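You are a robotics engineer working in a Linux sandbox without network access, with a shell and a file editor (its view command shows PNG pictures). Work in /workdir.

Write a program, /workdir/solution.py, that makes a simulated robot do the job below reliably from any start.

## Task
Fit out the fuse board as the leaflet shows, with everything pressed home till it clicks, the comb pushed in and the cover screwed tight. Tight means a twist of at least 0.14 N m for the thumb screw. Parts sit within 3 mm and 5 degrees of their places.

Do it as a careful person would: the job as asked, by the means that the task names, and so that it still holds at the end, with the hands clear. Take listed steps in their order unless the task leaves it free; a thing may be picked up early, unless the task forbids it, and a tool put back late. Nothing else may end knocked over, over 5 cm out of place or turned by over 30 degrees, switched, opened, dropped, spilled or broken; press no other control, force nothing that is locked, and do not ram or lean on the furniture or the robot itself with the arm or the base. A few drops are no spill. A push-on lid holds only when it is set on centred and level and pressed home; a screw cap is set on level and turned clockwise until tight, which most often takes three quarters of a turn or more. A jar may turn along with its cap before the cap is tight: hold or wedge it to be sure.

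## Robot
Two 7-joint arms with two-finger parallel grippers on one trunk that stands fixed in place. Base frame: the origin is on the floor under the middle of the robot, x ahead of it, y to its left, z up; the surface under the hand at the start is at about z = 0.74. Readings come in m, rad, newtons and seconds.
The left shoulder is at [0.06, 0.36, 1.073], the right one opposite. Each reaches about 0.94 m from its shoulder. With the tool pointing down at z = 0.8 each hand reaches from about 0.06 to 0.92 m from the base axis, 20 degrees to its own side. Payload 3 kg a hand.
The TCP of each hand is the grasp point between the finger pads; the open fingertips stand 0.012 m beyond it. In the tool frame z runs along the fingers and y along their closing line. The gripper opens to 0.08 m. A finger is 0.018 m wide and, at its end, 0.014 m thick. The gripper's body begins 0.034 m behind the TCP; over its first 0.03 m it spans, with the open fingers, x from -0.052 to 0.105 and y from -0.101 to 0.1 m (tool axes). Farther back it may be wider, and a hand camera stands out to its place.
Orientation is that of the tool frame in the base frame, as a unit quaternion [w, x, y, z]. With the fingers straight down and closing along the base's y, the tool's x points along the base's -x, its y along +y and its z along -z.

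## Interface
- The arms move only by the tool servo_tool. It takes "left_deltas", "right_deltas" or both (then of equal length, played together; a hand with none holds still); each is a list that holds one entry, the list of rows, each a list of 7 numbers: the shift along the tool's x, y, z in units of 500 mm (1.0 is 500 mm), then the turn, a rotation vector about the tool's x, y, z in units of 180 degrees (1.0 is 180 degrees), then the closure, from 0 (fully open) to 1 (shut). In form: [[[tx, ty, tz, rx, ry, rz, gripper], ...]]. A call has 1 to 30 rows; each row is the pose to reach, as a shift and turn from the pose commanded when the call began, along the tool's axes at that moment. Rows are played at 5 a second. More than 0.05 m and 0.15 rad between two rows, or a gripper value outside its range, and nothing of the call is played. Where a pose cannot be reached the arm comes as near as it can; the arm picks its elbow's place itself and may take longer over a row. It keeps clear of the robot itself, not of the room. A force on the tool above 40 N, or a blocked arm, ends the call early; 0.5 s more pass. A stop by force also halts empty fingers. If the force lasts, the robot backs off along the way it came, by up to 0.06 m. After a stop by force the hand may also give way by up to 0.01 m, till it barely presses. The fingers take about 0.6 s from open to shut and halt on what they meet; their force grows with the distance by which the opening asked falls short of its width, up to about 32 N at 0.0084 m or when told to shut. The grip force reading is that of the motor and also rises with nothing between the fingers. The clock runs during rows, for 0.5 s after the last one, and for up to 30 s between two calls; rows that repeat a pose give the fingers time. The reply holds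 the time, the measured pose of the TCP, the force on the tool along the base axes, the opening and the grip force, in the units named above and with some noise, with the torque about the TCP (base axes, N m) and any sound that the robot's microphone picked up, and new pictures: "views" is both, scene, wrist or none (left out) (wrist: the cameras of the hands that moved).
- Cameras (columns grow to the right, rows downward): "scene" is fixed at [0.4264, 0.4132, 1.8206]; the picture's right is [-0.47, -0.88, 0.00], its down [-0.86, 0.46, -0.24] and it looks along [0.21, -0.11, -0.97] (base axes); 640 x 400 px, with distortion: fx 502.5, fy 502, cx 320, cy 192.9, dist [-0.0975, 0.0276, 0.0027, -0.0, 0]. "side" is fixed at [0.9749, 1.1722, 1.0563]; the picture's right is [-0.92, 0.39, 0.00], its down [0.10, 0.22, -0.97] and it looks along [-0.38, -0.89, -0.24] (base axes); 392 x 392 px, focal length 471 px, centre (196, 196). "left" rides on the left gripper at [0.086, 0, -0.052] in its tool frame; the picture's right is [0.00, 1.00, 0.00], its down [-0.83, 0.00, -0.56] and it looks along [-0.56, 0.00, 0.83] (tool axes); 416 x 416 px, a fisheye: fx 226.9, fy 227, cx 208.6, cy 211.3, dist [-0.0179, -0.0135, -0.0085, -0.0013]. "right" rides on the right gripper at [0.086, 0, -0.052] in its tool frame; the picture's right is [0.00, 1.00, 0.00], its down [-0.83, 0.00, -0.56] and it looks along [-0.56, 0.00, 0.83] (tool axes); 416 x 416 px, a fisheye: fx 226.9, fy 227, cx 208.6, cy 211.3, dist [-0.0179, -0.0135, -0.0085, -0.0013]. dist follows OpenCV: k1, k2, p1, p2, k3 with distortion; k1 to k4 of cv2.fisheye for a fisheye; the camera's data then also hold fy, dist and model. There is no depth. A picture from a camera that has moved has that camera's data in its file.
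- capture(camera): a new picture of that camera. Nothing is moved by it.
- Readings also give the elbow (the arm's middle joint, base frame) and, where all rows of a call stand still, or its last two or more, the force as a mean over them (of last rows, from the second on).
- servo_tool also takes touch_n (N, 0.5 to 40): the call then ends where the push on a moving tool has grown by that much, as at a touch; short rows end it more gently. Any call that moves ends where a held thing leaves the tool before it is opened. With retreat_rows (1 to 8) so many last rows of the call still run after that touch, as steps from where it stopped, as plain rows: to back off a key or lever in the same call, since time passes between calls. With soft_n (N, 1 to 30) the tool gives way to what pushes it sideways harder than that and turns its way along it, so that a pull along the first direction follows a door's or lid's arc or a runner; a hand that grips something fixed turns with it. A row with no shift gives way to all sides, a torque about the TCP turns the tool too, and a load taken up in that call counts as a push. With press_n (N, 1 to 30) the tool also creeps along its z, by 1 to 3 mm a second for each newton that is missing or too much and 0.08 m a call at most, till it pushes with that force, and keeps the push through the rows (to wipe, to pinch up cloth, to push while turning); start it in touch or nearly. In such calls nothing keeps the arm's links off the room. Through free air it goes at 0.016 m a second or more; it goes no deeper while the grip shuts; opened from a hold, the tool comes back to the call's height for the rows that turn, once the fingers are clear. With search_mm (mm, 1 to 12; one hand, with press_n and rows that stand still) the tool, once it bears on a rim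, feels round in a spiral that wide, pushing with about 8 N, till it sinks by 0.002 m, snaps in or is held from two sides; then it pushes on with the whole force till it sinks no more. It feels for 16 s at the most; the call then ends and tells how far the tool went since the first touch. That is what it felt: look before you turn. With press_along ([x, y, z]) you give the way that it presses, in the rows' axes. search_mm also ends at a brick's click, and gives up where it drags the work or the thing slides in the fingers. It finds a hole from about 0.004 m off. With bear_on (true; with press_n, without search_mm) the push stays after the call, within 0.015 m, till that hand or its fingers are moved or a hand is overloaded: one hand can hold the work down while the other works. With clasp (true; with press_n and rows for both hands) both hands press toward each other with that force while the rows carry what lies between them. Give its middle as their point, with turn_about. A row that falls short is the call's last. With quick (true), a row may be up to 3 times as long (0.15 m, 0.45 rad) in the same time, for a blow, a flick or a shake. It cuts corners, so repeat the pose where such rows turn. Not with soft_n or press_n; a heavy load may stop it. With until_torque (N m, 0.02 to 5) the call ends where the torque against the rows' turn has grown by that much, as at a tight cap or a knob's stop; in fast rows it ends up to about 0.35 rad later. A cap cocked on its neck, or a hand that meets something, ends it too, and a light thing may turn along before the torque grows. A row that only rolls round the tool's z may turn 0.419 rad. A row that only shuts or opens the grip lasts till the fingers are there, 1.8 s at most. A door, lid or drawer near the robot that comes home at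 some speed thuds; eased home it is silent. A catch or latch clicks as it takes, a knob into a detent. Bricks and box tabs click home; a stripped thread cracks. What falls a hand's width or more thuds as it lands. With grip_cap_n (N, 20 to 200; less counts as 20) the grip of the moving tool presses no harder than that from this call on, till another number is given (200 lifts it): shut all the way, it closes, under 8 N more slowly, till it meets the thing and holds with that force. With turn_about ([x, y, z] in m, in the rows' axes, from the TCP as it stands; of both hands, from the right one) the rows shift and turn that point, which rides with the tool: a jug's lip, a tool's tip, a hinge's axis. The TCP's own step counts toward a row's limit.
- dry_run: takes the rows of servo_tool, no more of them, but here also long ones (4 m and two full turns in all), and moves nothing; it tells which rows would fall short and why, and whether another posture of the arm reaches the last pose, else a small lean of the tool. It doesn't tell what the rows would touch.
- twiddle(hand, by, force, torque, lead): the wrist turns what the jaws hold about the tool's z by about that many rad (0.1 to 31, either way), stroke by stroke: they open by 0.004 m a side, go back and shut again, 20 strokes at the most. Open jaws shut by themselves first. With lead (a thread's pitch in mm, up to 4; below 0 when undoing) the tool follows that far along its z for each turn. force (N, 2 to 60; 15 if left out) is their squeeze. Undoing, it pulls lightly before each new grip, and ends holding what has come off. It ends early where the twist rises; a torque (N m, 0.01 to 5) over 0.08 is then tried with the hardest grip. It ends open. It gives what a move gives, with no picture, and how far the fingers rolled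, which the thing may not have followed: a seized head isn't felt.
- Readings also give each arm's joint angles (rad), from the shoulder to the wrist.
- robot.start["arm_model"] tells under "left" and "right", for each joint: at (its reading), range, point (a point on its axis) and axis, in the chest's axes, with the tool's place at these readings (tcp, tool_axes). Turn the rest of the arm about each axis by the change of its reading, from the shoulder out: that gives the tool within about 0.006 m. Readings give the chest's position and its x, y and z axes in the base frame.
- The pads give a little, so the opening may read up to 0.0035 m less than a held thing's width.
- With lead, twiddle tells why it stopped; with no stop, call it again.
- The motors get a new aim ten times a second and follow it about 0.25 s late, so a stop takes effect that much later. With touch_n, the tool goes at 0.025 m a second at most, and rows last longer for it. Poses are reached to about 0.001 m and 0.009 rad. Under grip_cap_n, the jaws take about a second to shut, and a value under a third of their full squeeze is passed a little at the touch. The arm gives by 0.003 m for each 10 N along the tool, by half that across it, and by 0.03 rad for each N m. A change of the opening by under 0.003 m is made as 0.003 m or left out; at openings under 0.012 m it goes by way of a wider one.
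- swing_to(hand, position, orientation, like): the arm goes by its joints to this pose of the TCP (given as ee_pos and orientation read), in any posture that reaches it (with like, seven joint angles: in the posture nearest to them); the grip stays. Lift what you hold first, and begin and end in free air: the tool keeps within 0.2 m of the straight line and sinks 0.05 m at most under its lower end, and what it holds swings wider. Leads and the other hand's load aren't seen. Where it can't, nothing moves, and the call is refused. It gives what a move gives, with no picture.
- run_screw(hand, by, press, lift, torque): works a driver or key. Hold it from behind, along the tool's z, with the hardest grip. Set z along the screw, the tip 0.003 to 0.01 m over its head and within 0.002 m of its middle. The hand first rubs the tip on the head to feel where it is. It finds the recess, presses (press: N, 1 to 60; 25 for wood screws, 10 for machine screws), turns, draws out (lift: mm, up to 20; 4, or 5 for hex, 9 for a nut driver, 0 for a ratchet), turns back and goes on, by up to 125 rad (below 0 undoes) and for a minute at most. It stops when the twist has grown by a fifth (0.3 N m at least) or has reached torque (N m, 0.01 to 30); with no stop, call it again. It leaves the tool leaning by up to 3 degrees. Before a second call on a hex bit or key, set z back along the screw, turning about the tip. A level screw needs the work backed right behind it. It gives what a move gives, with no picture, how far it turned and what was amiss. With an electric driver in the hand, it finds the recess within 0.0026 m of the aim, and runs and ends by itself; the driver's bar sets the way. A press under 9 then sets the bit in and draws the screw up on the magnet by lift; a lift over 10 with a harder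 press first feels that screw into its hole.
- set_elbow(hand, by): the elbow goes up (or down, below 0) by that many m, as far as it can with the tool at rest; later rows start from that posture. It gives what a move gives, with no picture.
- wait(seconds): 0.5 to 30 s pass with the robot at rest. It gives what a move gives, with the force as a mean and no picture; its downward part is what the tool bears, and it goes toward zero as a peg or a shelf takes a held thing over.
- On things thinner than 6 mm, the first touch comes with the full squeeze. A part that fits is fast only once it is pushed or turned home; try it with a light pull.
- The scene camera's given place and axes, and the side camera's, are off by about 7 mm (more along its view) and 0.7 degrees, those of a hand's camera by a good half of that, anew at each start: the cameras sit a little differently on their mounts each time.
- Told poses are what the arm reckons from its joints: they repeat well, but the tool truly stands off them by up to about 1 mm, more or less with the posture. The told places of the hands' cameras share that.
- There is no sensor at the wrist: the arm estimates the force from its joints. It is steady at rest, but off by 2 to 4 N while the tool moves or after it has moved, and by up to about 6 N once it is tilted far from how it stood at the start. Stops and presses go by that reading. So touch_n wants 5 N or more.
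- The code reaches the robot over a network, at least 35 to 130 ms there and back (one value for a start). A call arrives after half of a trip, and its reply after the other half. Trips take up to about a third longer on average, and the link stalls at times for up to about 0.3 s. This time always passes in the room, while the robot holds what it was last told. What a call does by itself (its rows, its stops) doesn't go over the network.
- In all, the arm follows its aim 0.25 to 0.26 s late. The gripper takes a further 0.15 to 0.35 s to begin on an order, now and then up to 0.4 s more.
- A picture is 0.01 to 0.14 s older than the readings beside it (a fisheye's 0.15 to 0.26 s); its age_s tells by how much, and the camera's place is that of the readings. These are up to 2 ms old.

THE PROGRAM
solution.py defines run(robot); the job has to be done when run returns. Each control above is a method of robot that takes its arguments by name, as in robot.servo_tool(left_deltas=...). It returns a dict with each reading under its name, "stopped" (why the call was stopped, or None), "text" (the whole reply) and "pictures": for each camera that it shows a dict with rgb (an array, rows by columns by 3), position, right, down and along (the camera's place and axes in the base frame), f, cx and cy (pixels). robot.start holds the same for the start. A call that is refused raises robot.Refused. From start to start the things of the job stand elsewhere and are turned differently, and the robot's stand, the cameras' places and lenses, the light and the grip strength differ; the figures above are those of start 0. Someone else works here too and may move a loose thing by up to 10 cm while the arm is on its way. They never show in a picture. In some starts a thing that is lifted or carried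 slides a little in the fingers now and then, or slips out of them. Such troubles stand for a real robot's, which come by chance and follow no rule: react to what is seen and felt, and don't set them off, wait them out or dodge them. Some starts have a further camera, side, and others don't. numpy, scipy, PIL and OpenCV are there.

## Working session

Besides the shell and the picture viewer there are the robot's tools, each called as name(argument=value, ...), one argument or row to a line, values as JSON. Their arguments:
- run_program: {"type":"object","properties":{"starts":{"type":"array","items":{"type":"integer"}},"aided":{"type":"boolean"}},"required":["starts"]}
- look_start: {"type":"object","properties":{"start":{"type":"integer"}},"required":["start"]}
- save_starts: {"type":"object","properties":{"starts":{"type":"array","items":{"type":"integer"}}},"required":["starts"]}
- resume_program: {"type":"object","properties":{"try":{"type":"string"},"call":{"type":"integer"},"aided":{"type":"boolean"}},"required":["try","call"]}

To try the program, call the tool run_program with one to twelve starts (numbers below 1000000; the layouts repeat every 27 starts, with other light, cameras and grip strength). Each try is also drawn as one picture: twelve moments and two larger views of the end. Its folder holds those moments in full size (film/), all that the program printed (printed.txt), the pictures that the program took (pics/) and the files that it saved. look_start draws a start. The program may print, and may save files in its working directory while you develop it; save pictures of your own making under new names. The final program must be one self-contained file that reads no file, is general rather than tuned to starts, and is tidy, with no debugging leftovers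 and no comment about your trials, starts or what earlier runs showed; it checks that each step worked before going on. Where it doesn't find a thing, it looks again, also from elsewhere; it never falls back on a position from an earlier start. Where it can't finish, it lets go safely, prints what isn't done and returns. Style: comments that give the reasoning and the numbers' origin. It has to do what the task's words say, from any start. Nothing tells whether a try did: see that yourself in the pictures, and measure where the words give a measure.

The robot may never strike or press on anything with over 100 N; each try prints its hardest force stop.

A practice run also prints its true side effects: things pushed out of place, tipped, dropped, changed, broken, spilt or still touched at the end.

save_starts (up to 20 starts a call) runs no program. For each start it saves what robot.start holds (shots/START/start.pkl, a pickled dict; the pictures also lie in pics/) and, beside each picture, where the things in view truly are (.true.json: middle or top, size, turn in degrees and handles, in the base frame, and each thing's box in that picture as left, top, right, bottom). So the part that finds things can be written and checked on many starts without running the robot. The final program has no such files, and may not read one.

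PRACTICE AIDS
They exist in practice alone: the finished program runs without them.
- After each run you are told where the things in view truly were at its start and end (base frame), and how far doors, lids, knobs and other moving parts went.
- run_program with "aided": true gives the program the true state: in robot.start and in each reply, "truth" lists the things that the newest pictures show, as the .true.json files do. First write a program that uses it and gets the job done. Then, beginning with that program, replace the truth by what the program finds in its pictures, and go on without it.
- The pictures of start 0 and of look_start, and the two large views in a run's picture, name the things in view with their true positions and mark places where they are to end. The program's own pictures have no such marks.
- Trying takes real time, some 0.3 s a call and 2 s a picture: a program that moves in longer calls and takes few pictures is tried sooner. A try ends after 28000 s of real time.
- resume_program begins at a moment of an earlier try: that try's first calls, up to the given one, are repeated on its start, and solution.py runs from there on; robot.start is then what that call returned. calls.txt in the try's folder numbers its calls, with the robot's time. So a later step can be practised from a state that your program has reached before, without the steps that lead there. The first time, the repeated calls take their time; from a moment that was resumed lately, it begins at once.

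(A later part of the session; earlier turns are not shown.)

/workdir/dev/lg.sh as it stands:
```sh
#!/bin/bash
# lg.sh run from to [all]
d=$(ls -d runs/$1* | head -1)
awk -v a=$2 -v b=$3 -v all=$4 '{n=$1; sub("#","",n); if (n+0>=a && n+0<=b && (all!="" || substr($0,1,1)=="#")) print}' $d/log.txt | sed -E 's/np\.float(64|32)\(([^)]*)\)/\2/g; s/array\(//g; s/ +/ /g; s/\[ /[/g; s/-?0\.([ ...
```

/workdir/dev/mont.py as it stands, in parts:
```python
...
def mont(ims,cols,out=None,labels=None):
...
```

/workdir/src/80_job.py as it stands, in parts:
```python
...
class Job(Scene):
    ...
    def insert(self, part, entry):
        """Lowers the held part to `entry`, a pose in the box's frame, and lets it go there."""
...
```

```bash
cd /workdir; python - <<'EOF'
import sys,cv2,glob; sys.path.insert(0,'dev'); from mont import mont
ims=[];L=[]
for s,ns in ((30,(448,450,585,587,606,608,613,630)),(32,(423,425,432,435,461,464,466,512))):
    fs=sorted(glob.glob(f'runs/030_start{s}/fit_*'))
    for n in ns:
        f=[x for x in fs if int(x.split('_')[-2])>=n][0]
        im=cv2.imread(f)[90:490,216:616].copy(); ims.append(im); L.append(f'{s}:{f.split("_")[-2]}')
mont(ims,4,'/tmp/v.png',L)
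EOF
W=150 dev/lg.sh 030_start32 420 440 all | grep -v -E "STATE|twist|newest"; W=150 dev/lg.sh 030_start30 603 617 | grep -v -E "STATE|twist|newest"
```

```text
 420 servo l t1084 p[548.8 210.6 850.4] f[1.9 -0.6 0.4] o30.8 j[0.5 -0.2 -1.2] 
#420 HOME thumb screw 2 
#420 plan thumb screw 3 hold=(1.5, [0 , 0 , 29.1, 151.1, 87.3, -13.2]), 34, 0, None)
 421 servo l t1090 p[830.9 639. 848.1] f[1. -0.6 0.2] o33.9 j[0.1 0 -0.6] 
#422 measure thumb screw 3 m1.25 e0.7 [-1.5 0.6 0 0 0 -1.2]
 423 servo l t1092 touch_n=8 p[831.7 637.7 800.3] f[1.4 0.1 1.5] o33.9 j[0.1 0 -0.6] 
#424 measure thumb screw 3 m1.18 e0.64 [0.1 0.2 0 0 0 -2.4]
 425 servo l t1094 touch_n=8 p[831. 637.7 775.7] f[2.4 0.1 2.5] o33.9 j[0.1 0 -0.6] 
 426 servo l t1096 p[831.1 637.7 775.8] f[1.6 -0.4 3.4] o18.7 j[0.1 0 -0.6] 
#426 gripped left opening=18.7 width=19.6 force=[1.5 -0.5 3.7]
 427 servo l t1097 p[851.5 619.1 809.9] f[0.7 0.3 0 ] o18.7 j[0.1 0 -0.6] ['left hand out of reach, approached as far as the arm can: row 3 (row 3: th
 428 servo l t1102 p[672.8 97.3 863.2] f[1.4 -0.4 0.1] o18.7 j[-0.2 -0.1 1.3] 
 429 servo l t1103 p[672.2 97.5 864.3] f[0.8 -0.7 -0.5] o18.7 j[-0.2 -0.1 1.3] 
#430 hold thumb screw 3 gain=0.24 e0.34 [-2.3 0.1 0.4 -0.1 -0.5 0 ]
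#430 measure box m1.02 e0.6 [2.1 -2. 0 0 0 -0.1]
 431 servo l t1106 touch_n=8 p[668.5 97.1 836.8] f[0.4 -0.4 0.8] o18.7 j[-0.2 -0.1 1.3] 
#432 hold thumb screw 3 gain=0.38 e0.42 [9.1 0.1 -6.8 -0.1 -3. 0 ]
#432 !! thumb screw 3 has slid in the fingers
 433 servo l t1108 p[668.1 97.4 859.1] f[2. -1.6 -1.1] o18.7 j[-0.2 -0.1 1.3] 
 434 servo l t1110 p[550.5 47.5 857.6] f[0.6 -1.3 -0.2] o18.7 j[-0.1 0.1 1.3] 
#435 hold thumb screw 3 gain=0.14 e0.42 [0 0.1 -0.2 0.1 -0.1 0 ]
 436 servo l t1115 touch_n=6 p[550.3 46.8 768.5] f[0.6 -0.6 -0.4] o18.7 j[-0.1 0.1 1.3] ['row 3 : TOUCH;']
#436 !! something is in the way of the thumb screw 3
 437 servo l t1117 p[550.6 47.5 857.5] f[1.2 -0.8 -0.3] o18.7 j[-0.1 0.1 1.3] 
 438 servo l t1119 p[440.5 47.1 857.5] f[1.4 -0.4 0.4] o18.7 j[-0.1 0 1.5] 
#439 hold thumb screw 3 gain=0.1 e0.48 [-0.7 0.1 1.6 0.1 2.7 0 ]
 440 servo l t1124 touch_n=6 p[440.7 46.4 768.4] f[2.3 -0.4 0.9] o18.7 j[0 0.1 1.4] ['row 3 : TOUCH;']
#440 !! something is in the way of the thumb screw 3
#603 HOME thumb screw 3 
#603 plan thumb screw 4 hold=(3.9, [0 , 0 , 32.1, 138. , 79.7, -39.6]), 34, 0, None)
#606 measure thumb screw 4 m1.18 e0.71 [-0.3 0.7 0 0 0 2.7]
#608 measure thumb screw 4 m0.91 e0.53 [0.1 0 0 0 0 0.6]
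#610 gripped left opening=18.6 width=19.6 force=[-0.5 0 0.7]
#613 hold thumb screw 4 gain=-0.21 e0.37 [-0.1 0.1 -0.1 -0.1 -0.1 0 ]
#613 !! thumb screw 4 does not lie in the fingers as it should
#616 hold thumb screw 4 gain=0.36 e0.39 [0.3 0 -2.1 0.1 0.6 -0.1]
#617 set down thumb screw 4 at=[462.5 143.5 740.3 28. 36.6 159.2]
```

View /tmp/v.png

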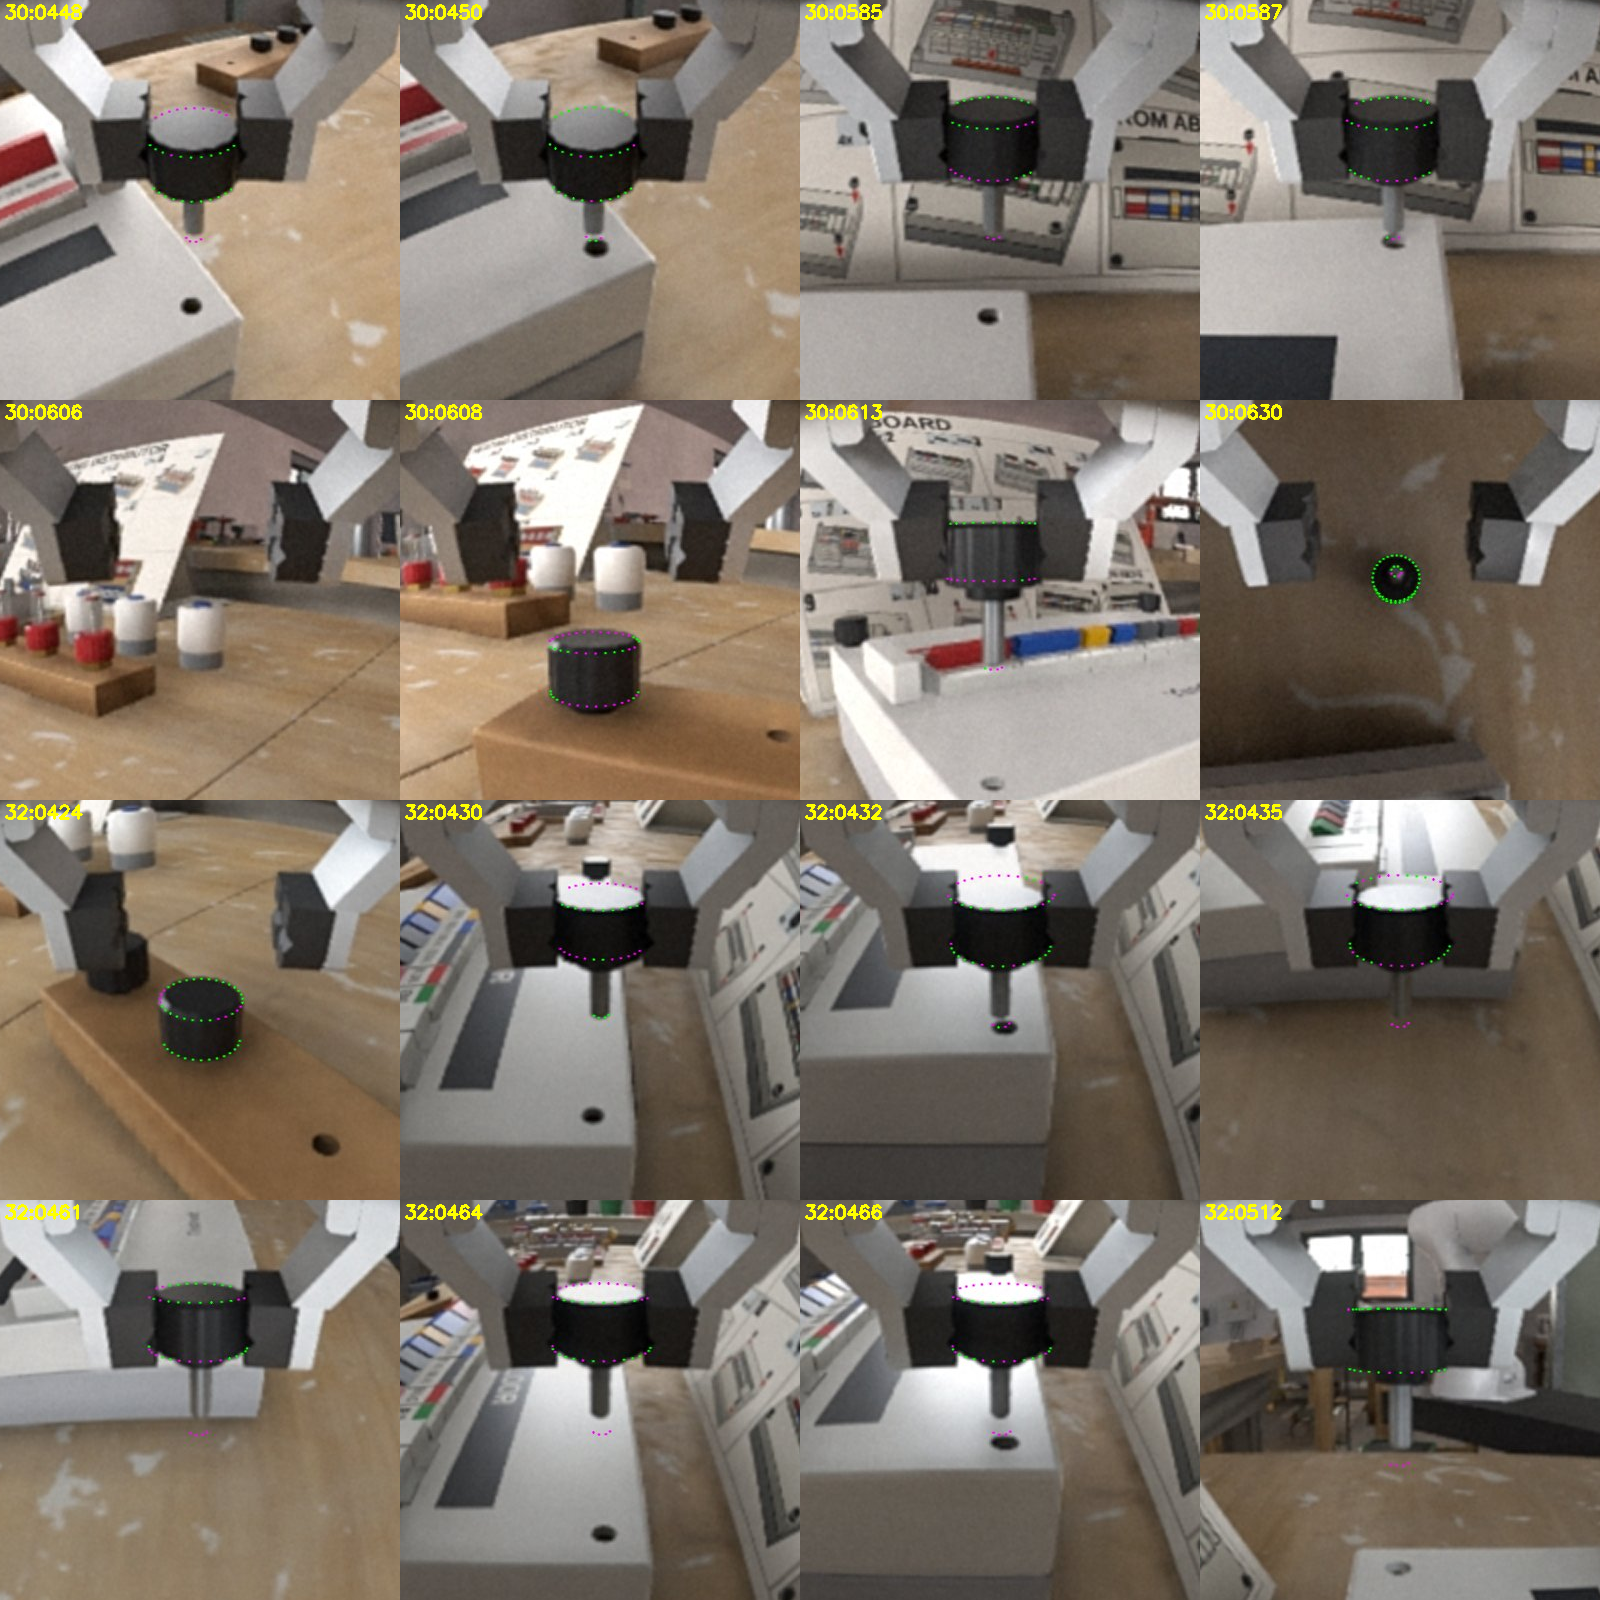

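```bash
cd /workdir; wc -l src/*.py; ls runs | tail -20; cp -r src /tmp/src_ctx_b
```

```text
    67 src/10_geometry.py
   218 src/20_shapes.py
   116 src/30_parts.py
   220 src/40_camera.py
   340 src/50_search.py
   178 src/60_arm.py
   223 src/65_kit.py
   351 src/70_scene.py
   303 src/75_plan.py
   541 src/80_job.py
  2557 total
028_start1
028_start24
028_start25
028_start26
028_start4
028_start8
029_start11
029_start13
029_start16
029_start17
029_start2
029_start25
030_start27
030_start28
030_start29
030_start30
030_start31
030_start32
030_start33
030_start34
```

```bash
cd /workdir; cat src/80_job.py
```

```text
# --------------------------------------------------------------------------------------
# The job. Each step starts from what is known now, so a setback only costs a few more steps.
# --------------------------------------------------------------------------------------

STEPS = 60  # for one part, before the job is given up; three are enough when all goes well
PUSH = 30  # N; the task says that push fits take up to about 25
TORQUE = 0.2  # N m; tight is 0.14, and the arm's estimate is good to about 0.04
THREAD_PITCH = 0.7  # mm
ROOMY = 60 * MM  # with that much turning room, the leaflet is no longer what is in the way of a grip
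EMPTY = 1.5 * MM  # an opening under that holds nothing: the thinnest thing is a pin of 2.6 mm


class Job(Scene):
    def __init__(self, robot):
        super().__init__(robot)
        self.loans = 0  # how often the part has been handed over since it was last picked up

    def work(self):
        for _ in range(2):
            if self.bench is None:
                self.attempt(self.survey)
        for part in self.parts if self.bench else []:
            for _ in range(STEPS):
                if not part.home:
                    self.attempt(self.step, part)
            if not part.home:
                return
            note("HOME", part.name, save=self)

    def attempt(self, step, *arguments):
        """Notes what the hands still hold, brings them apart and above the things, and takes a step."""
        try:
            if self.held and self.arm.opening < EMPTY:
                self.held.pose = self.arm.pose @ self.in_hand
                self.held.lose("has slipped out")
                self.held = None
            if self.lent and self.helper.opening < EMPTY:
                self.lent.pose = self.helper.pose @ self.in_helper
                self.lent.lose("has slipped out")
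                self.lent = None
            if self.held and self.arm.clicked:
                self.let_go(self.arm.pose @ self.in_hand)
            self.part_hands()
            self.rise()
            note("twist", j=self.arm.joints, want=self.arm.posture(self.arm.pose))
            step(*arguments)
        except (Setback, self.robot.Refused) as setback:
            print(f"Setback: {setback}")

    def step(self, part):
        if self.lent:
            self.take_back(self.lent)
        elif self.box.pose is None:
            self.find_again(self.box)
        elif self.held:
            self.deliver(self.held is part and self.stalls < 2)
        elif part.pose is None:
            self.find_again(part)
        elif lost := [p for p in self.missing() if p.guess is not None]:
            # Where it lies, it could be in the way. If it does not show now, its turn will come.
            self.review(lost[0].middle())
            lost[0].guess = None
        elif isinstance(part, Screw) and self.turning_room(self.box.pose) < 8 * MM:
            self.slide_box(18 * MM)
        elif part.is_in_place() and self.stalls < 2:
            self.finish(part)
        else:
            self.fetch(part)

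    def stand_clear(self):
        """Sets down what the hands may still hold, and takes them well away from the work."""
        for _ in range(4):
            if self.lent:
                self.attempt(self.put_away, self.lent)
            elif self.held:
                self.attempt(self.deliver, False)
        self.attempt(self.rise, OVER_LEAFLET)

    # Fetching

    def is_in_box(self, part):
        return (abs(apply(inverse(self.box.pose), part.middle())[:2]) < self.box.shape.high[:2]).all()

    def fetch(self, part):
        """Picks up the part or, where another one is in the way, that one."""
        others = [p for p in self.known(part) if p.loose]
        strays = [p for p in others if self.is_in_box(p)]
        if strays:
            mover = strays[0]
            hold = plan(self, mover, anywhere(self, mover))
        else:
            alike = [p for p in others if p.kind == part.kind and not self.is_in_box(part)]
            mover, hold = part, self.easiest([part] + alike)
        self.reserved = []
        self.take(mover, hold)

    def take(self, mover, hold):
        """Picks up a part with this Hold or, if others are in the way of it, the outermost of those."""
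        for _ in range(3):
            if hold.blocker:
                hand = hand_shape(round(hold.opening / MM))
                self.reserved += [(hand, T @ hold.grasp) for T in (mover.pose @ hold.roll, hold.target)]
                mover = hold.blocker
                hold = plan(self, mover, anywhere(self, mover))
        if hold.grasp is None:
            # The hand goes down by touch, so at a pinch the fingertips may come to rest on something.
            hold = plan(self, mover, anywhere(self, mover), graze=2.5 * MM)
        note("plan", mover.name, hold=hold.width and (round(float(hold.cost), 1), mm(hold.grasp), round(hold.opening * 1e3), round(apart(hold.roll, np.eye(4))[1] / DEG), hold.blocker and hold.blocker.name))
        if hold.grasp is None or hold.blocker or len(mover.tried) > 2:
            return self.free(mover)
        if isinstance(mover, Cover):
            self.look_at_box()  # the cover will hide it
        tool = mover.pose @ hold.roll @ hold.grasp
        try:
            self.pick(mover, hold)
        except Setback:
            mover.tried.append(tool)
            raise

    def easiest(self, alike):
        """Of parts that are alike, the first one swaps with the easiest. Returns its Hold."""
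        part, holds = alike[0], []
        for other in alike:
            hold = plan(self, other, seats(part))
            if hold.cost > REGRIP:
                # For a handover, it is enough if the part can be lifted as it lies.
                lifted = [(HANDOVER, other.pose)] if other.lendable else []
                hold = plan(self, other, seats(part) + stopovers(self, other, other.rests) + lifted)
            holds.append(hold)
        hold, other = min(zip(holds, alike), key=lambda pair: pair[0].cost)
        part.pose, other.pose, part.tried, other.tried = other.pose, part.pose, other.tried, part.tried
        return hold._replace(blocker=other) if hold.blocker is part else hold

    def pick(self, part, hold):
        arm, views, planned, grasp = self.arm, [], part.pose, hold.roll @ hold.grasp
        arm.set_opening(hold.opening)
        self.travel(self.above(part.pose @ grasp))
        for height in (25 * MM, 0):
            views.append(self.look())
            self.measure(part, views)
            if np.linalg.norm(apply(planned, part.shape.middle) - part.middle()) > 6 * MM:
                return  # too far off for the room that was planned with
            if self.descend(shift(z=height) @ part.pose @ grasp) > 2.5 * MM:
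                raise part.lose("is not as free as it seemed")
        if not arm.seize(hold.width):
            raise part.lose("did not come between the fingers")
        self.held, self.in_hand, part.tried = part, inverse(hold.grasp), []
        self.stalls = self.loans = part.drags = 0

    def free(self, part):
        """Makes room round a part that cannot be gripped: it is wiped out of its corner with the
        fingertips or, if that gains too little near the leaflet, the box is drawn away from there."""
        tool, step, room = plan_drag(self, part)
        note("drag", part.name, tool=None if tool is None else mm(tool), step=None if tool is None else step * 1e3, room=room * 1e3)
        near = apply(inverse(self.leaflet.pose), part.middle())[1] > -0.13
        if near and (room < 2 * MM or part.drags > 2) and self.turning_room(self.box.pose) < ROOMY:
            return self.slide_box(self.turning_room(self.box.pose) + 40 * MM)
        part.drags += 1
        if tool is None:
            raise part.lose("is out of the hand's reach where it seems to be")
        arm = self.arm
        arm.set_opening(0)
        try:
            self.travel(self.above(tool))
            # An early touch is on something else or, if that happens again, on a part that lies otherwise.
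            if self.descend(shift(z=-6 * MM) @ tool, 6) < (6 + 6 * min(part.drags, 3)) * MM:
                arm.wipe(step)
                part.pose = shift(*step) @ part.pose
        finally:
            part.lose("has been dragged")
            part.tried = []

    # Turning a part round between the hands

    def part_hands(self):
        """Takes the hand that has no part away from the other one, and the idle right hand to its own side."""
        spare, other = (self.arm, self.helper) if self.lent else (self.helper, self.arm)
        offset = apply(inverse(spare.pose), other.pose[:3, 3])
        if np.linalg.norm(offset) < 0.13:
            spare.release()
            spare.follow([spare.pose @ shift(z=offset[2]) @ BACK])
        rest = shift(*self.helper.points[0, :2], OVER_LEAFLET) @ shift(0.3, -0.1) @ DOWN
        if not self.lent and apart(spare.pose, rest)[0] > 0.05:
            spare.move(shift(z=OVER_LEAFLET - spare.pose[2, 3]) @ spare.pose)
            spare.move(*spare.route(rest))

    def lend(self, part, loan):
        """Lets the right hand take the held part."""
        helper, grasp = self.helper, inverse(self.in_hand)
        self.loans += 1
        T = meeting(self, grasp, loan.grasp)
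        self.travel(T @ grasp)
        self.look()
        helper.set_opening(loan.opening)
        helper.move(*helper.route(T @ loan.grasp @ BACK))
        helper.move(T @ loan.grasp, touch_n=10)
        if not helper.seize(loan.width):
            raise Setback(f"the {part.name} did not come between the right hand's fingers")
        self.lent, self.in_helper, self.held, self.stalls = part, inverse(loan.grasp), None, 0

    def take_back(self, part):
        """Takes the part from the right hand with a grip that fits its place."""
        arm, helper, grasp = self.arm, self.helper, inverse(self.in_helper)
        hold = beside(part, final_ways(self, part), Hold(0, grasp, opening=helper.opening + MM + 2 * LET_GO))
        note("take back", hold=hold.width and (round(float(hold.cost), 1), mm(hold.grasp), round(hold.opening * 1e3)))
        self.stalls += 1
        if hold.grasp is None or self.stalls > 3:
            return self.put_away(part)
        planned, views = meeting(self, hold.grasp, grasp), []
        arm.set_opening(hold.opening)
        self.travel(planned @ hold.grasp @ BACK)
        helper.move(*helper.route(planned @ grasp))
        things = self.solids() + [(hand_shape(round(helper.opening / MM)), helper.pose)]
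        for back in (70 * MM, 28 * MM, 0):
            views.append(self.look())
            search = Search(views, things)
            T, _ = self.find_held(search, part.shape, helper.pose, helper.pose @ self.in_helper, LENT)
            merit = search.merit(part.shape, T)
            note("lent", merit=merit, moved=mm(inverse(planned @ hold.grasp) @ T @ hold.grasp))
            snap(views, part.shape, T, things)
            if merit < FOUND:
                raise Setback(f"the {part.name} does not show in the right hand")
            self.in_helper = inverse(helper.pose) @ T
            distance, angle = apart(planned @ hold.grasp, T @ hold.grasp)
            if distance > 5 * MM or angle > 6 * DEG:
                return  # too far off for the room that was planned with
            arm.move(T @ hold.grasp @ shift(z=-back), touch_n=10)
        if not arm.seize(hold.width):
            raise Setback(f"the {part.name} did not come between the fingers")
        self.held, self.in_hand, self.lent, self.stalls = part, inverse(hold.grasp), None, 0

    def put_away(self, part):
        """The right hand, upright, sets down what the left one cannot take back."""
        helper, room = self.helper, Room(self.known())
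        part.pose = helper.pose @ self.in_helper
        for _, T in sorted(stopovers(self, part, [(0, DOWN @ self.in_helper)]), key=lambda target: target[0]):
            tool = T @ inverse(self.in_helper)
            if helper.posture(tool) is not None and room.cost(helper.opening + MM + 2 * LET_GO, tool) < BLOCKER:
                self.rise(OVER_LEAFLET)
                self.travel(self.viewpoint(self.arm.points[0] + (0.3, 0.1, 0), OVER_LEAFLET - BENCH, 0))
                helper.move(*helper.route(shift(z=helper.pose[2, 3] - tool[2, 3]) @ tool))
                helper.follow([shift(z=-3 * MM) @ tool], touch_n=6)
                helper.release()
                part.pose, self.lent, self.stalls = T, None, 0
                raise part.lose("could not be taken back, and has been set down")
        raise NoWay("the right hand has no place to set the part down")

    # Delivering

    def deliver(self, into_box):
        """Takes the held part to its place or, if this grip does not allow that, to where it can get another."""
        part, arm = self.held, self.arm
        part.pose = arm.pose @ self.in_hand
        cost, target = self.best_target(seats(part) if into_box else [])
        fits = cost < np.inf
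        if not fits:
            cost, target = self.best_target(stopovers(self, part, part.rests))
        if not fits and cost > HANDOVER and into_box and part.lendable and self.loans < 3:
            loan = plan_loan(self, part, Hold(0, inverse(self.in_hand), opening=arm.opening + MM + 2 * LET_GO))
            note("loan", hold=loan.width and (round(float(loan.cost), 1), mm(loan.grasp), round(loan.opening * 1e3)))
            if loan.grasp is not None:
                return self.lend(part, loan)
        if not fits:
            # As a last resort it is set down just as it hangs under the upright hand.
            target = self.best_target(anywhere(self, part) + stopovers(self, part, [(10, DOWN @ self.in_hand)]))[1]
        if target is None:
            raise NoWay(f"there is no place to set the {part.name} down")
        try:
            if fits:
                self.insert(part, inverse(self.box.pose) @ target)
            else:
                self.set_down(part, target)
        except NoWay:
            part.tried.append(target @ inverse(self.in_hand))
            self.stalls += 1
            raise

    def best_target(self, targets):
        """The cheapest of several (cost, pose) for the part as it is held, with the hand's cost added."""
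        room = Room(self.known(), tight=0.3 * MM)
        best = np.inf, None
        for cost, T in targets:
            tool = T @ inverse(self.in_hand)
            cost += lean_cost(tool[:3, :3]) + 2 * self.held.failures(tool)
            if cost < best[0]:
                crowding = room.cost(self.arm.opening + MM + 2 * LET_GO, tool)
                cost += np.inf if crowding >= BLOCKER else crowding + reach_cost(self, tool)
                if cost < best[0]:
                    best = cost, T
        return best

    def let_go(self, T):
        """Opens the fingers a little. The part is expected to come to rest at this pose."""
        self.held.pose, self.held = T, None
        self.arm.release()
        self.rise()

    def set_down(self, part, T):
        tool = T @ inverse(self.in_hand)
        self.travel(self.above(tool))
        self.look()
        if self.descend(shift(z=-3 * MM) @ tool, 6) > 8 * MM:
            self.reserved.append((part.shape, T))
            raise Setback(f"something is in the way of the {part.name}")
        T = self.arm.pose @ self.in_hand
        note("set down", part.name, at=mm(T))
        # It tips over onto the face that is nearest to the bench.
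        lie = max(part.lies, key=lambda lie: lie[2, :3] @ T[2, :3])
        tilt = Rotation.align_vectors([UP], [T[:3, :3] @ lie[2, :3]])[0].as_matrix()
        self.let_go(on_spot(part.shape, apply(T, part.shape.middle) * (1, 1, 0), pose(turn=tilt) @ T))
        self.stalls, part.stopovers = 0, part.stopovers + 1
        if np.trace(tilt) < 2.99:
            part.lose("has tipped over")

    def insert(self, part, entry):
        """Lowers the held part to `entry`, a pose in the box's frame, and lets it go there."""
        arm, box = self.arm, self.box

        def foot(T):
            return apply(T, part.shape.corners)[:, 2].min()

        def tool(x, z):
            return box.pose @ shift(x, 0, z) @ entry @ inverse(self.in_hand)

        def proud():
            return foot(arm.pose @ self.in_hand) - foot(box.pose @ entry)

        fall = foot(box.pose @ entry) - part.place()[2, 3]
        self.travel(self.above(tool(part.aside * MM, 0)))
        views = []
        for x in (part.aside * MM, 0):
            views.append(self.look())
            if not isinstance(part, Cover):
                self.measure(box, views)
            # On the step to the side it may meet its neighbour a little early, which is a good guide.
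            if self.descend(tool(x, part.poise * MM - fall)) > 3 * MM:
                raise self.stall(part)
        self.descend(tool(0, 0 if fall > 2 * MM else -4 * MM), 6)
        note("lowered", proud=proud() * 1e3, entry=mm(inverse(part.seat) @ entry), at=mm(inverse(part.place()) @ arm.pose @ self.in_hand))
        if proud() > 2.5 * MM:
            self.look()
            arm.feel_round(2.5)
            note("felt", proud=proud() * 1e3, at=mm(inverse(part.place()) @ arm.pose @ self.in_hand))
            if proud() > 2.5 * MM:
                raise self.stall(part)
            if part.aside and not arm.clicked:
                # Feeling round drags the box along, and takes the part along its row.
                self.measure(box, [self.look()])
                self.descend(tool(0, 1.5 * MM))
                self.descend(tool(0, -4 * MM), 6)
        twin = max(part.twins, key=lambda twin: np.trace(inverse(part.seat) @ entry @ twin))
        if part.clicks and apart(entry @ twin, part.seat)[1] < DEG:
            arm.press(PUSH)
            note("pressed", clicked=arm.clicked)
        if isinstance(part, Cover):
            # Feeling round drags the box along; it now stands under the cover.
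            box.pose = shift(*((arm.pose @ self.in_hand)[:3, 3] - part.place()[:3, 3]) * (1, 1, 0)) @ box.pose
        self.let_go(part.place() @ inverse(twin))

    def stall(self, part):
        """Counts a failure to go in. After the second one, the box is looked at from all sides."""
        self.stalls += 1
        if self.stalls > 1:
            self.box.lose("may not be as it seems")
        return Setback(f"the {part.name} did not go in")

    # Pushing home

    def finish(self, part):
        if isinstance(part, Screw):
            self.tighten(part)
        elif isinstance(part, Comb):
            self.push_comb(part)
        elif isinstance(part, Cover):
            self.check_cover(part)
        elif not self.arm.clicked:
            self.press_home(part)
        part.join_box()
        self.stalls, self.arm.clicked = 0, False

    def hover(self, tools, opening):
        """Goes above the best of several poses in the box's frame, and returns that one."""
        room = Room([self.leaflet], tight=0.3 * MM)
        costs = [room.cost(opening, self.box.pose @ T) + reach_cost(self, self.box.pose @ T) for T in tools]
        if min(costs) >= BLOCKER:
            raise NoWay("the hand has no room over the box")
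        self.arm.set_opening(opening)
        self.travel(self.above(self.box.pose @ tools[np.argmin(costs)]))
        return tools[np.argmin(costs)]

    def confirm(self, part, T):
        """Looks whether the part is at this pose in the box, and measures both."""
        views = [self.look()]
        part.pose = self.box.pose @ T
        self.measure(self.box, views)
        part.pose = self.box.pose @ T
        self.measure(part, views)
        note("confirm", part.name, offset=mm(part.offset()))
        if not part.is_in_place():
            raise part.lose("is not in its place")

    def press_home(self, part):
        """Presses a part down with the fingertips."""
        arm, box = self.arm, self.box
        height, turn, opening = part.thumb
        T = inverse(box.pose) @ part.pose
        # The fingertips stand 12 mm beyond the TCP.
        tool = self.hover([part.seat @ shift_mm(part.aside / 2, 0, height + 12) @ spin(z=(turn + half) * DEG) @ DOWN
                           for half in (0, 180)], opening * MM)
        self.confirm(part, T)
        self.descend(shift(z=-5 * MM) @ box.pose @ tool, 6)
        note("touch", tool=mm(inverse(box.pose @ tool) @ arm.pose))
        if arm.pose[2, 3] > (box.pose @ tool)[2, 3] - 3 * MM:
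            arm.press(PUSH)
        proud = arm.pose[2, 3] - (box.pose @ tool)[2, 3]
        note("fingertips", proud=proud * 1e3)
        self.rise()
        # A part that has clicked unheard lies 1.5 mm lower than one that has not.
        if not arm.clicked and not -2 * MM < proud < (0.5 if part.clicks else 1.5) * MM:
            self.stalls += 1
            raise part.lose("did not go home")

    def push_comb(self, comb):
        """Slides the comb along the ribs till its pins are in the breakers."""
        box = self.box
        T = inverse(box.pose) @ comb.pose
        # One finger goes down behind the comb and the other outside the wall. The hand leans
        # back from the toggles; its finger's outer face is then 34 mm ahead of the TCP.
        tool = self.hover([shift_mm(way(7), -111, 35) @ spin(x=10 * DEG) @ spin(z=half) @ DOWN for half in (0, np.pi)],
                          40 * MM)
        self.confirm(comb, T)
        if self.descend(box.pose @ tool) > 3 * MM:
            raise comb.lose("is in the finger's way")
        self.descend(box.pose @ shift_mm(y=29) @ tool)
        note("pushed", at=mm(inverse(box.pose @ tool) @ self.arm.pose))
        self.descend(box.pose @ shift_mm(y=23) @ tool)
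        self.rise()
        self.confirm(comb, comb.seat)
        if comb.offset()[1, 3] < -1.5 * MM:
            raise Setback("the comb is not fully in")

    def check_cover(self, cover):
        """With the cover counted as a piece of the box, pictures from both ends have to fit it."""
        box, shape = self.box, self.box.shape
        cover.join_box()
        try:
            self.look_at_box()
        except Setback:
            cover.guess = box.guess @ cover.seat
            raise
        finally:
            box.shape, cover.home = shape, False

    # The screws

    def turning_room(self, T):
        """With the box at this pose: the least room of a hand that turns over a corner of it.

        The hand's body sweeps a circle of 108 mm, 118 mm above the bench, that has to miss the
        leaflet. Upright it reaches 0.8 m from the shoulder.
        """
        corners = apply(T, np.array([(x, y, 118) for x, y in CORNERS]) * MM)
        circle = np.array([spin(z=k * 10 * DEG)[:3, 0] for k in range(36)]) * 108 * MM
        swept = apply(inverse(self.leaflet.pose), (corners[:, None] + circle).reshape(-1, 3))
        reach = np.linalg.norm(corners[:, :2] - self.arm.points[0, :2], axis=1)
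        return min(self.leaflet.shape.distances(swept).min(), 0.8 - reach.max())

    def slide_box(self, room):
        """Draws the box the shortest way to where it has this much turning room, or first clears that way."""
        arm, box = self.arm, self.box
        riders = [p for p in self.known() if p.loose and self.is_in_box(p)]
        others = [t for t in self.known(box, *riders)]

        def is_clear(step, relief):
            places = box.pose[:3, 3] + np.linspace(0.5, 1, 4)[:, None] * step[:3, 3]
            return relief.headroom(box.shape, box.pose[:3, :3], places).min() > -MM

        fixed = Relief([(t.shape, t.pose) for t in others if not t.loose or t.shape.radius > 0.1], 3 * MM)
        steps = sorted((shift_mm(x, y) for x, y in itertools.product(range(-150, 151, 5), repeat=2)),
                       key=lambda T: np.linalg.norm(T[:2, 3]))
        step = next((T for T in steps if self.turning_room(T @ box.pose) > room and is_clear(T, fixed)
                     and self.bench.margin(apply(T @ box.pose, box.shape.corners[:8])).min() > 0), None)
        note("slide", step=None if step is None else mm(step), room=self.turning_room(box.pose) * 1e3)
        if step is None:
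            raise Setback("there is no room to move the box")
        self.reserved = [(box.shape, step @ box.pose)]
        for other in others:
            if other.loose and not is_clear(step, Relief([(other.shape, other.pose)], 3 * MM)):
                if (hold := plan(self, other, anywhere(self, other))).grasp is not None:
                    return self.take(other, hold)
        # It is held by the noses of the breakers in the middle or, till they are in, by its front wall.
        filled = any(p.home for p in self.parts if isinstance(p, Breaker) and p.seat[0, 3] > 0)
        place, opening = (shift_mm(z=78.5), 56 * MM) if filled else (shift_mm(75, -93.5, 38), 16 * MM)
        tool = self.hover([place @ spin(z=half) @ DOWN for half in (0, np.pi)], opening)
        self.measure(box, [self.look()])
        if self.descend(box.pose @ tool) > 2 * MM:
            raise box.lose("is not as free as it seemed")
        arm.grip(0)
        start = arm.pose
        try:
            self.descend(step @ start, 20)
        finally:
            box.pose = arm.pose @ inverse(start) @ box.pose
            box.pose = shift(*box.pose[:2, 3], BENCH) @ spin(z=heading(box.pose))
            for part in riders:
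                part.pose = arm.pose @ inverse(start) @ part.pose
            arm.grip(opening)
        self.rise()
        self.look_at_box()

    def tighten(self, screw):
        arm, box = self.arm, self.box
        T = inverse(box.pose) @ screw.pose
        # The pads take the knob's upper 8 mm and end 6 mm above the cover.
        tool = self.hover([screw.seat @ shift_mm(z=35) @ spin(z=turn * DEG) @ DOWN for turn in range(0, 360, 45)], 28 * MM)
        self.confirm(screw, T)
        if self.descend(box.pose @ shift(z=screw.offset()[2, 3] / 2) @ tool) > 2 * MM:
            raise screw.lose("is in the fingers' way")
        # A stop counts when the next call, too, stops before it has made a whole stroke.
        stops, turned = 0, 0
        for _ in range(8):
            rolled, tight = arm.twiddle(25, TORQUE, THREAD_PITCH)
            stops, turned = stops + 1 if tight and (not stops or rolled < 2) else int(tight), turned + rolled
            if stops == 2:
                break
        self.rise()
        if stops < 2:
            raise screw.lose("turns without getting tight")
        # After fewer than its six turns it may have jammed: then the picture has to show it low.
        if turned < 5 * 2 * np.pi:
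            self.confirm(screw, screw.seat)


def run(robot):
    job = Job(robot)
    job.work()
    job.stand_clear()
    left = [part.name for part in job.parts if not part.home]
    print("Not done: " + ", ".join(left) if left else "The fuse board is fitted out.")
```

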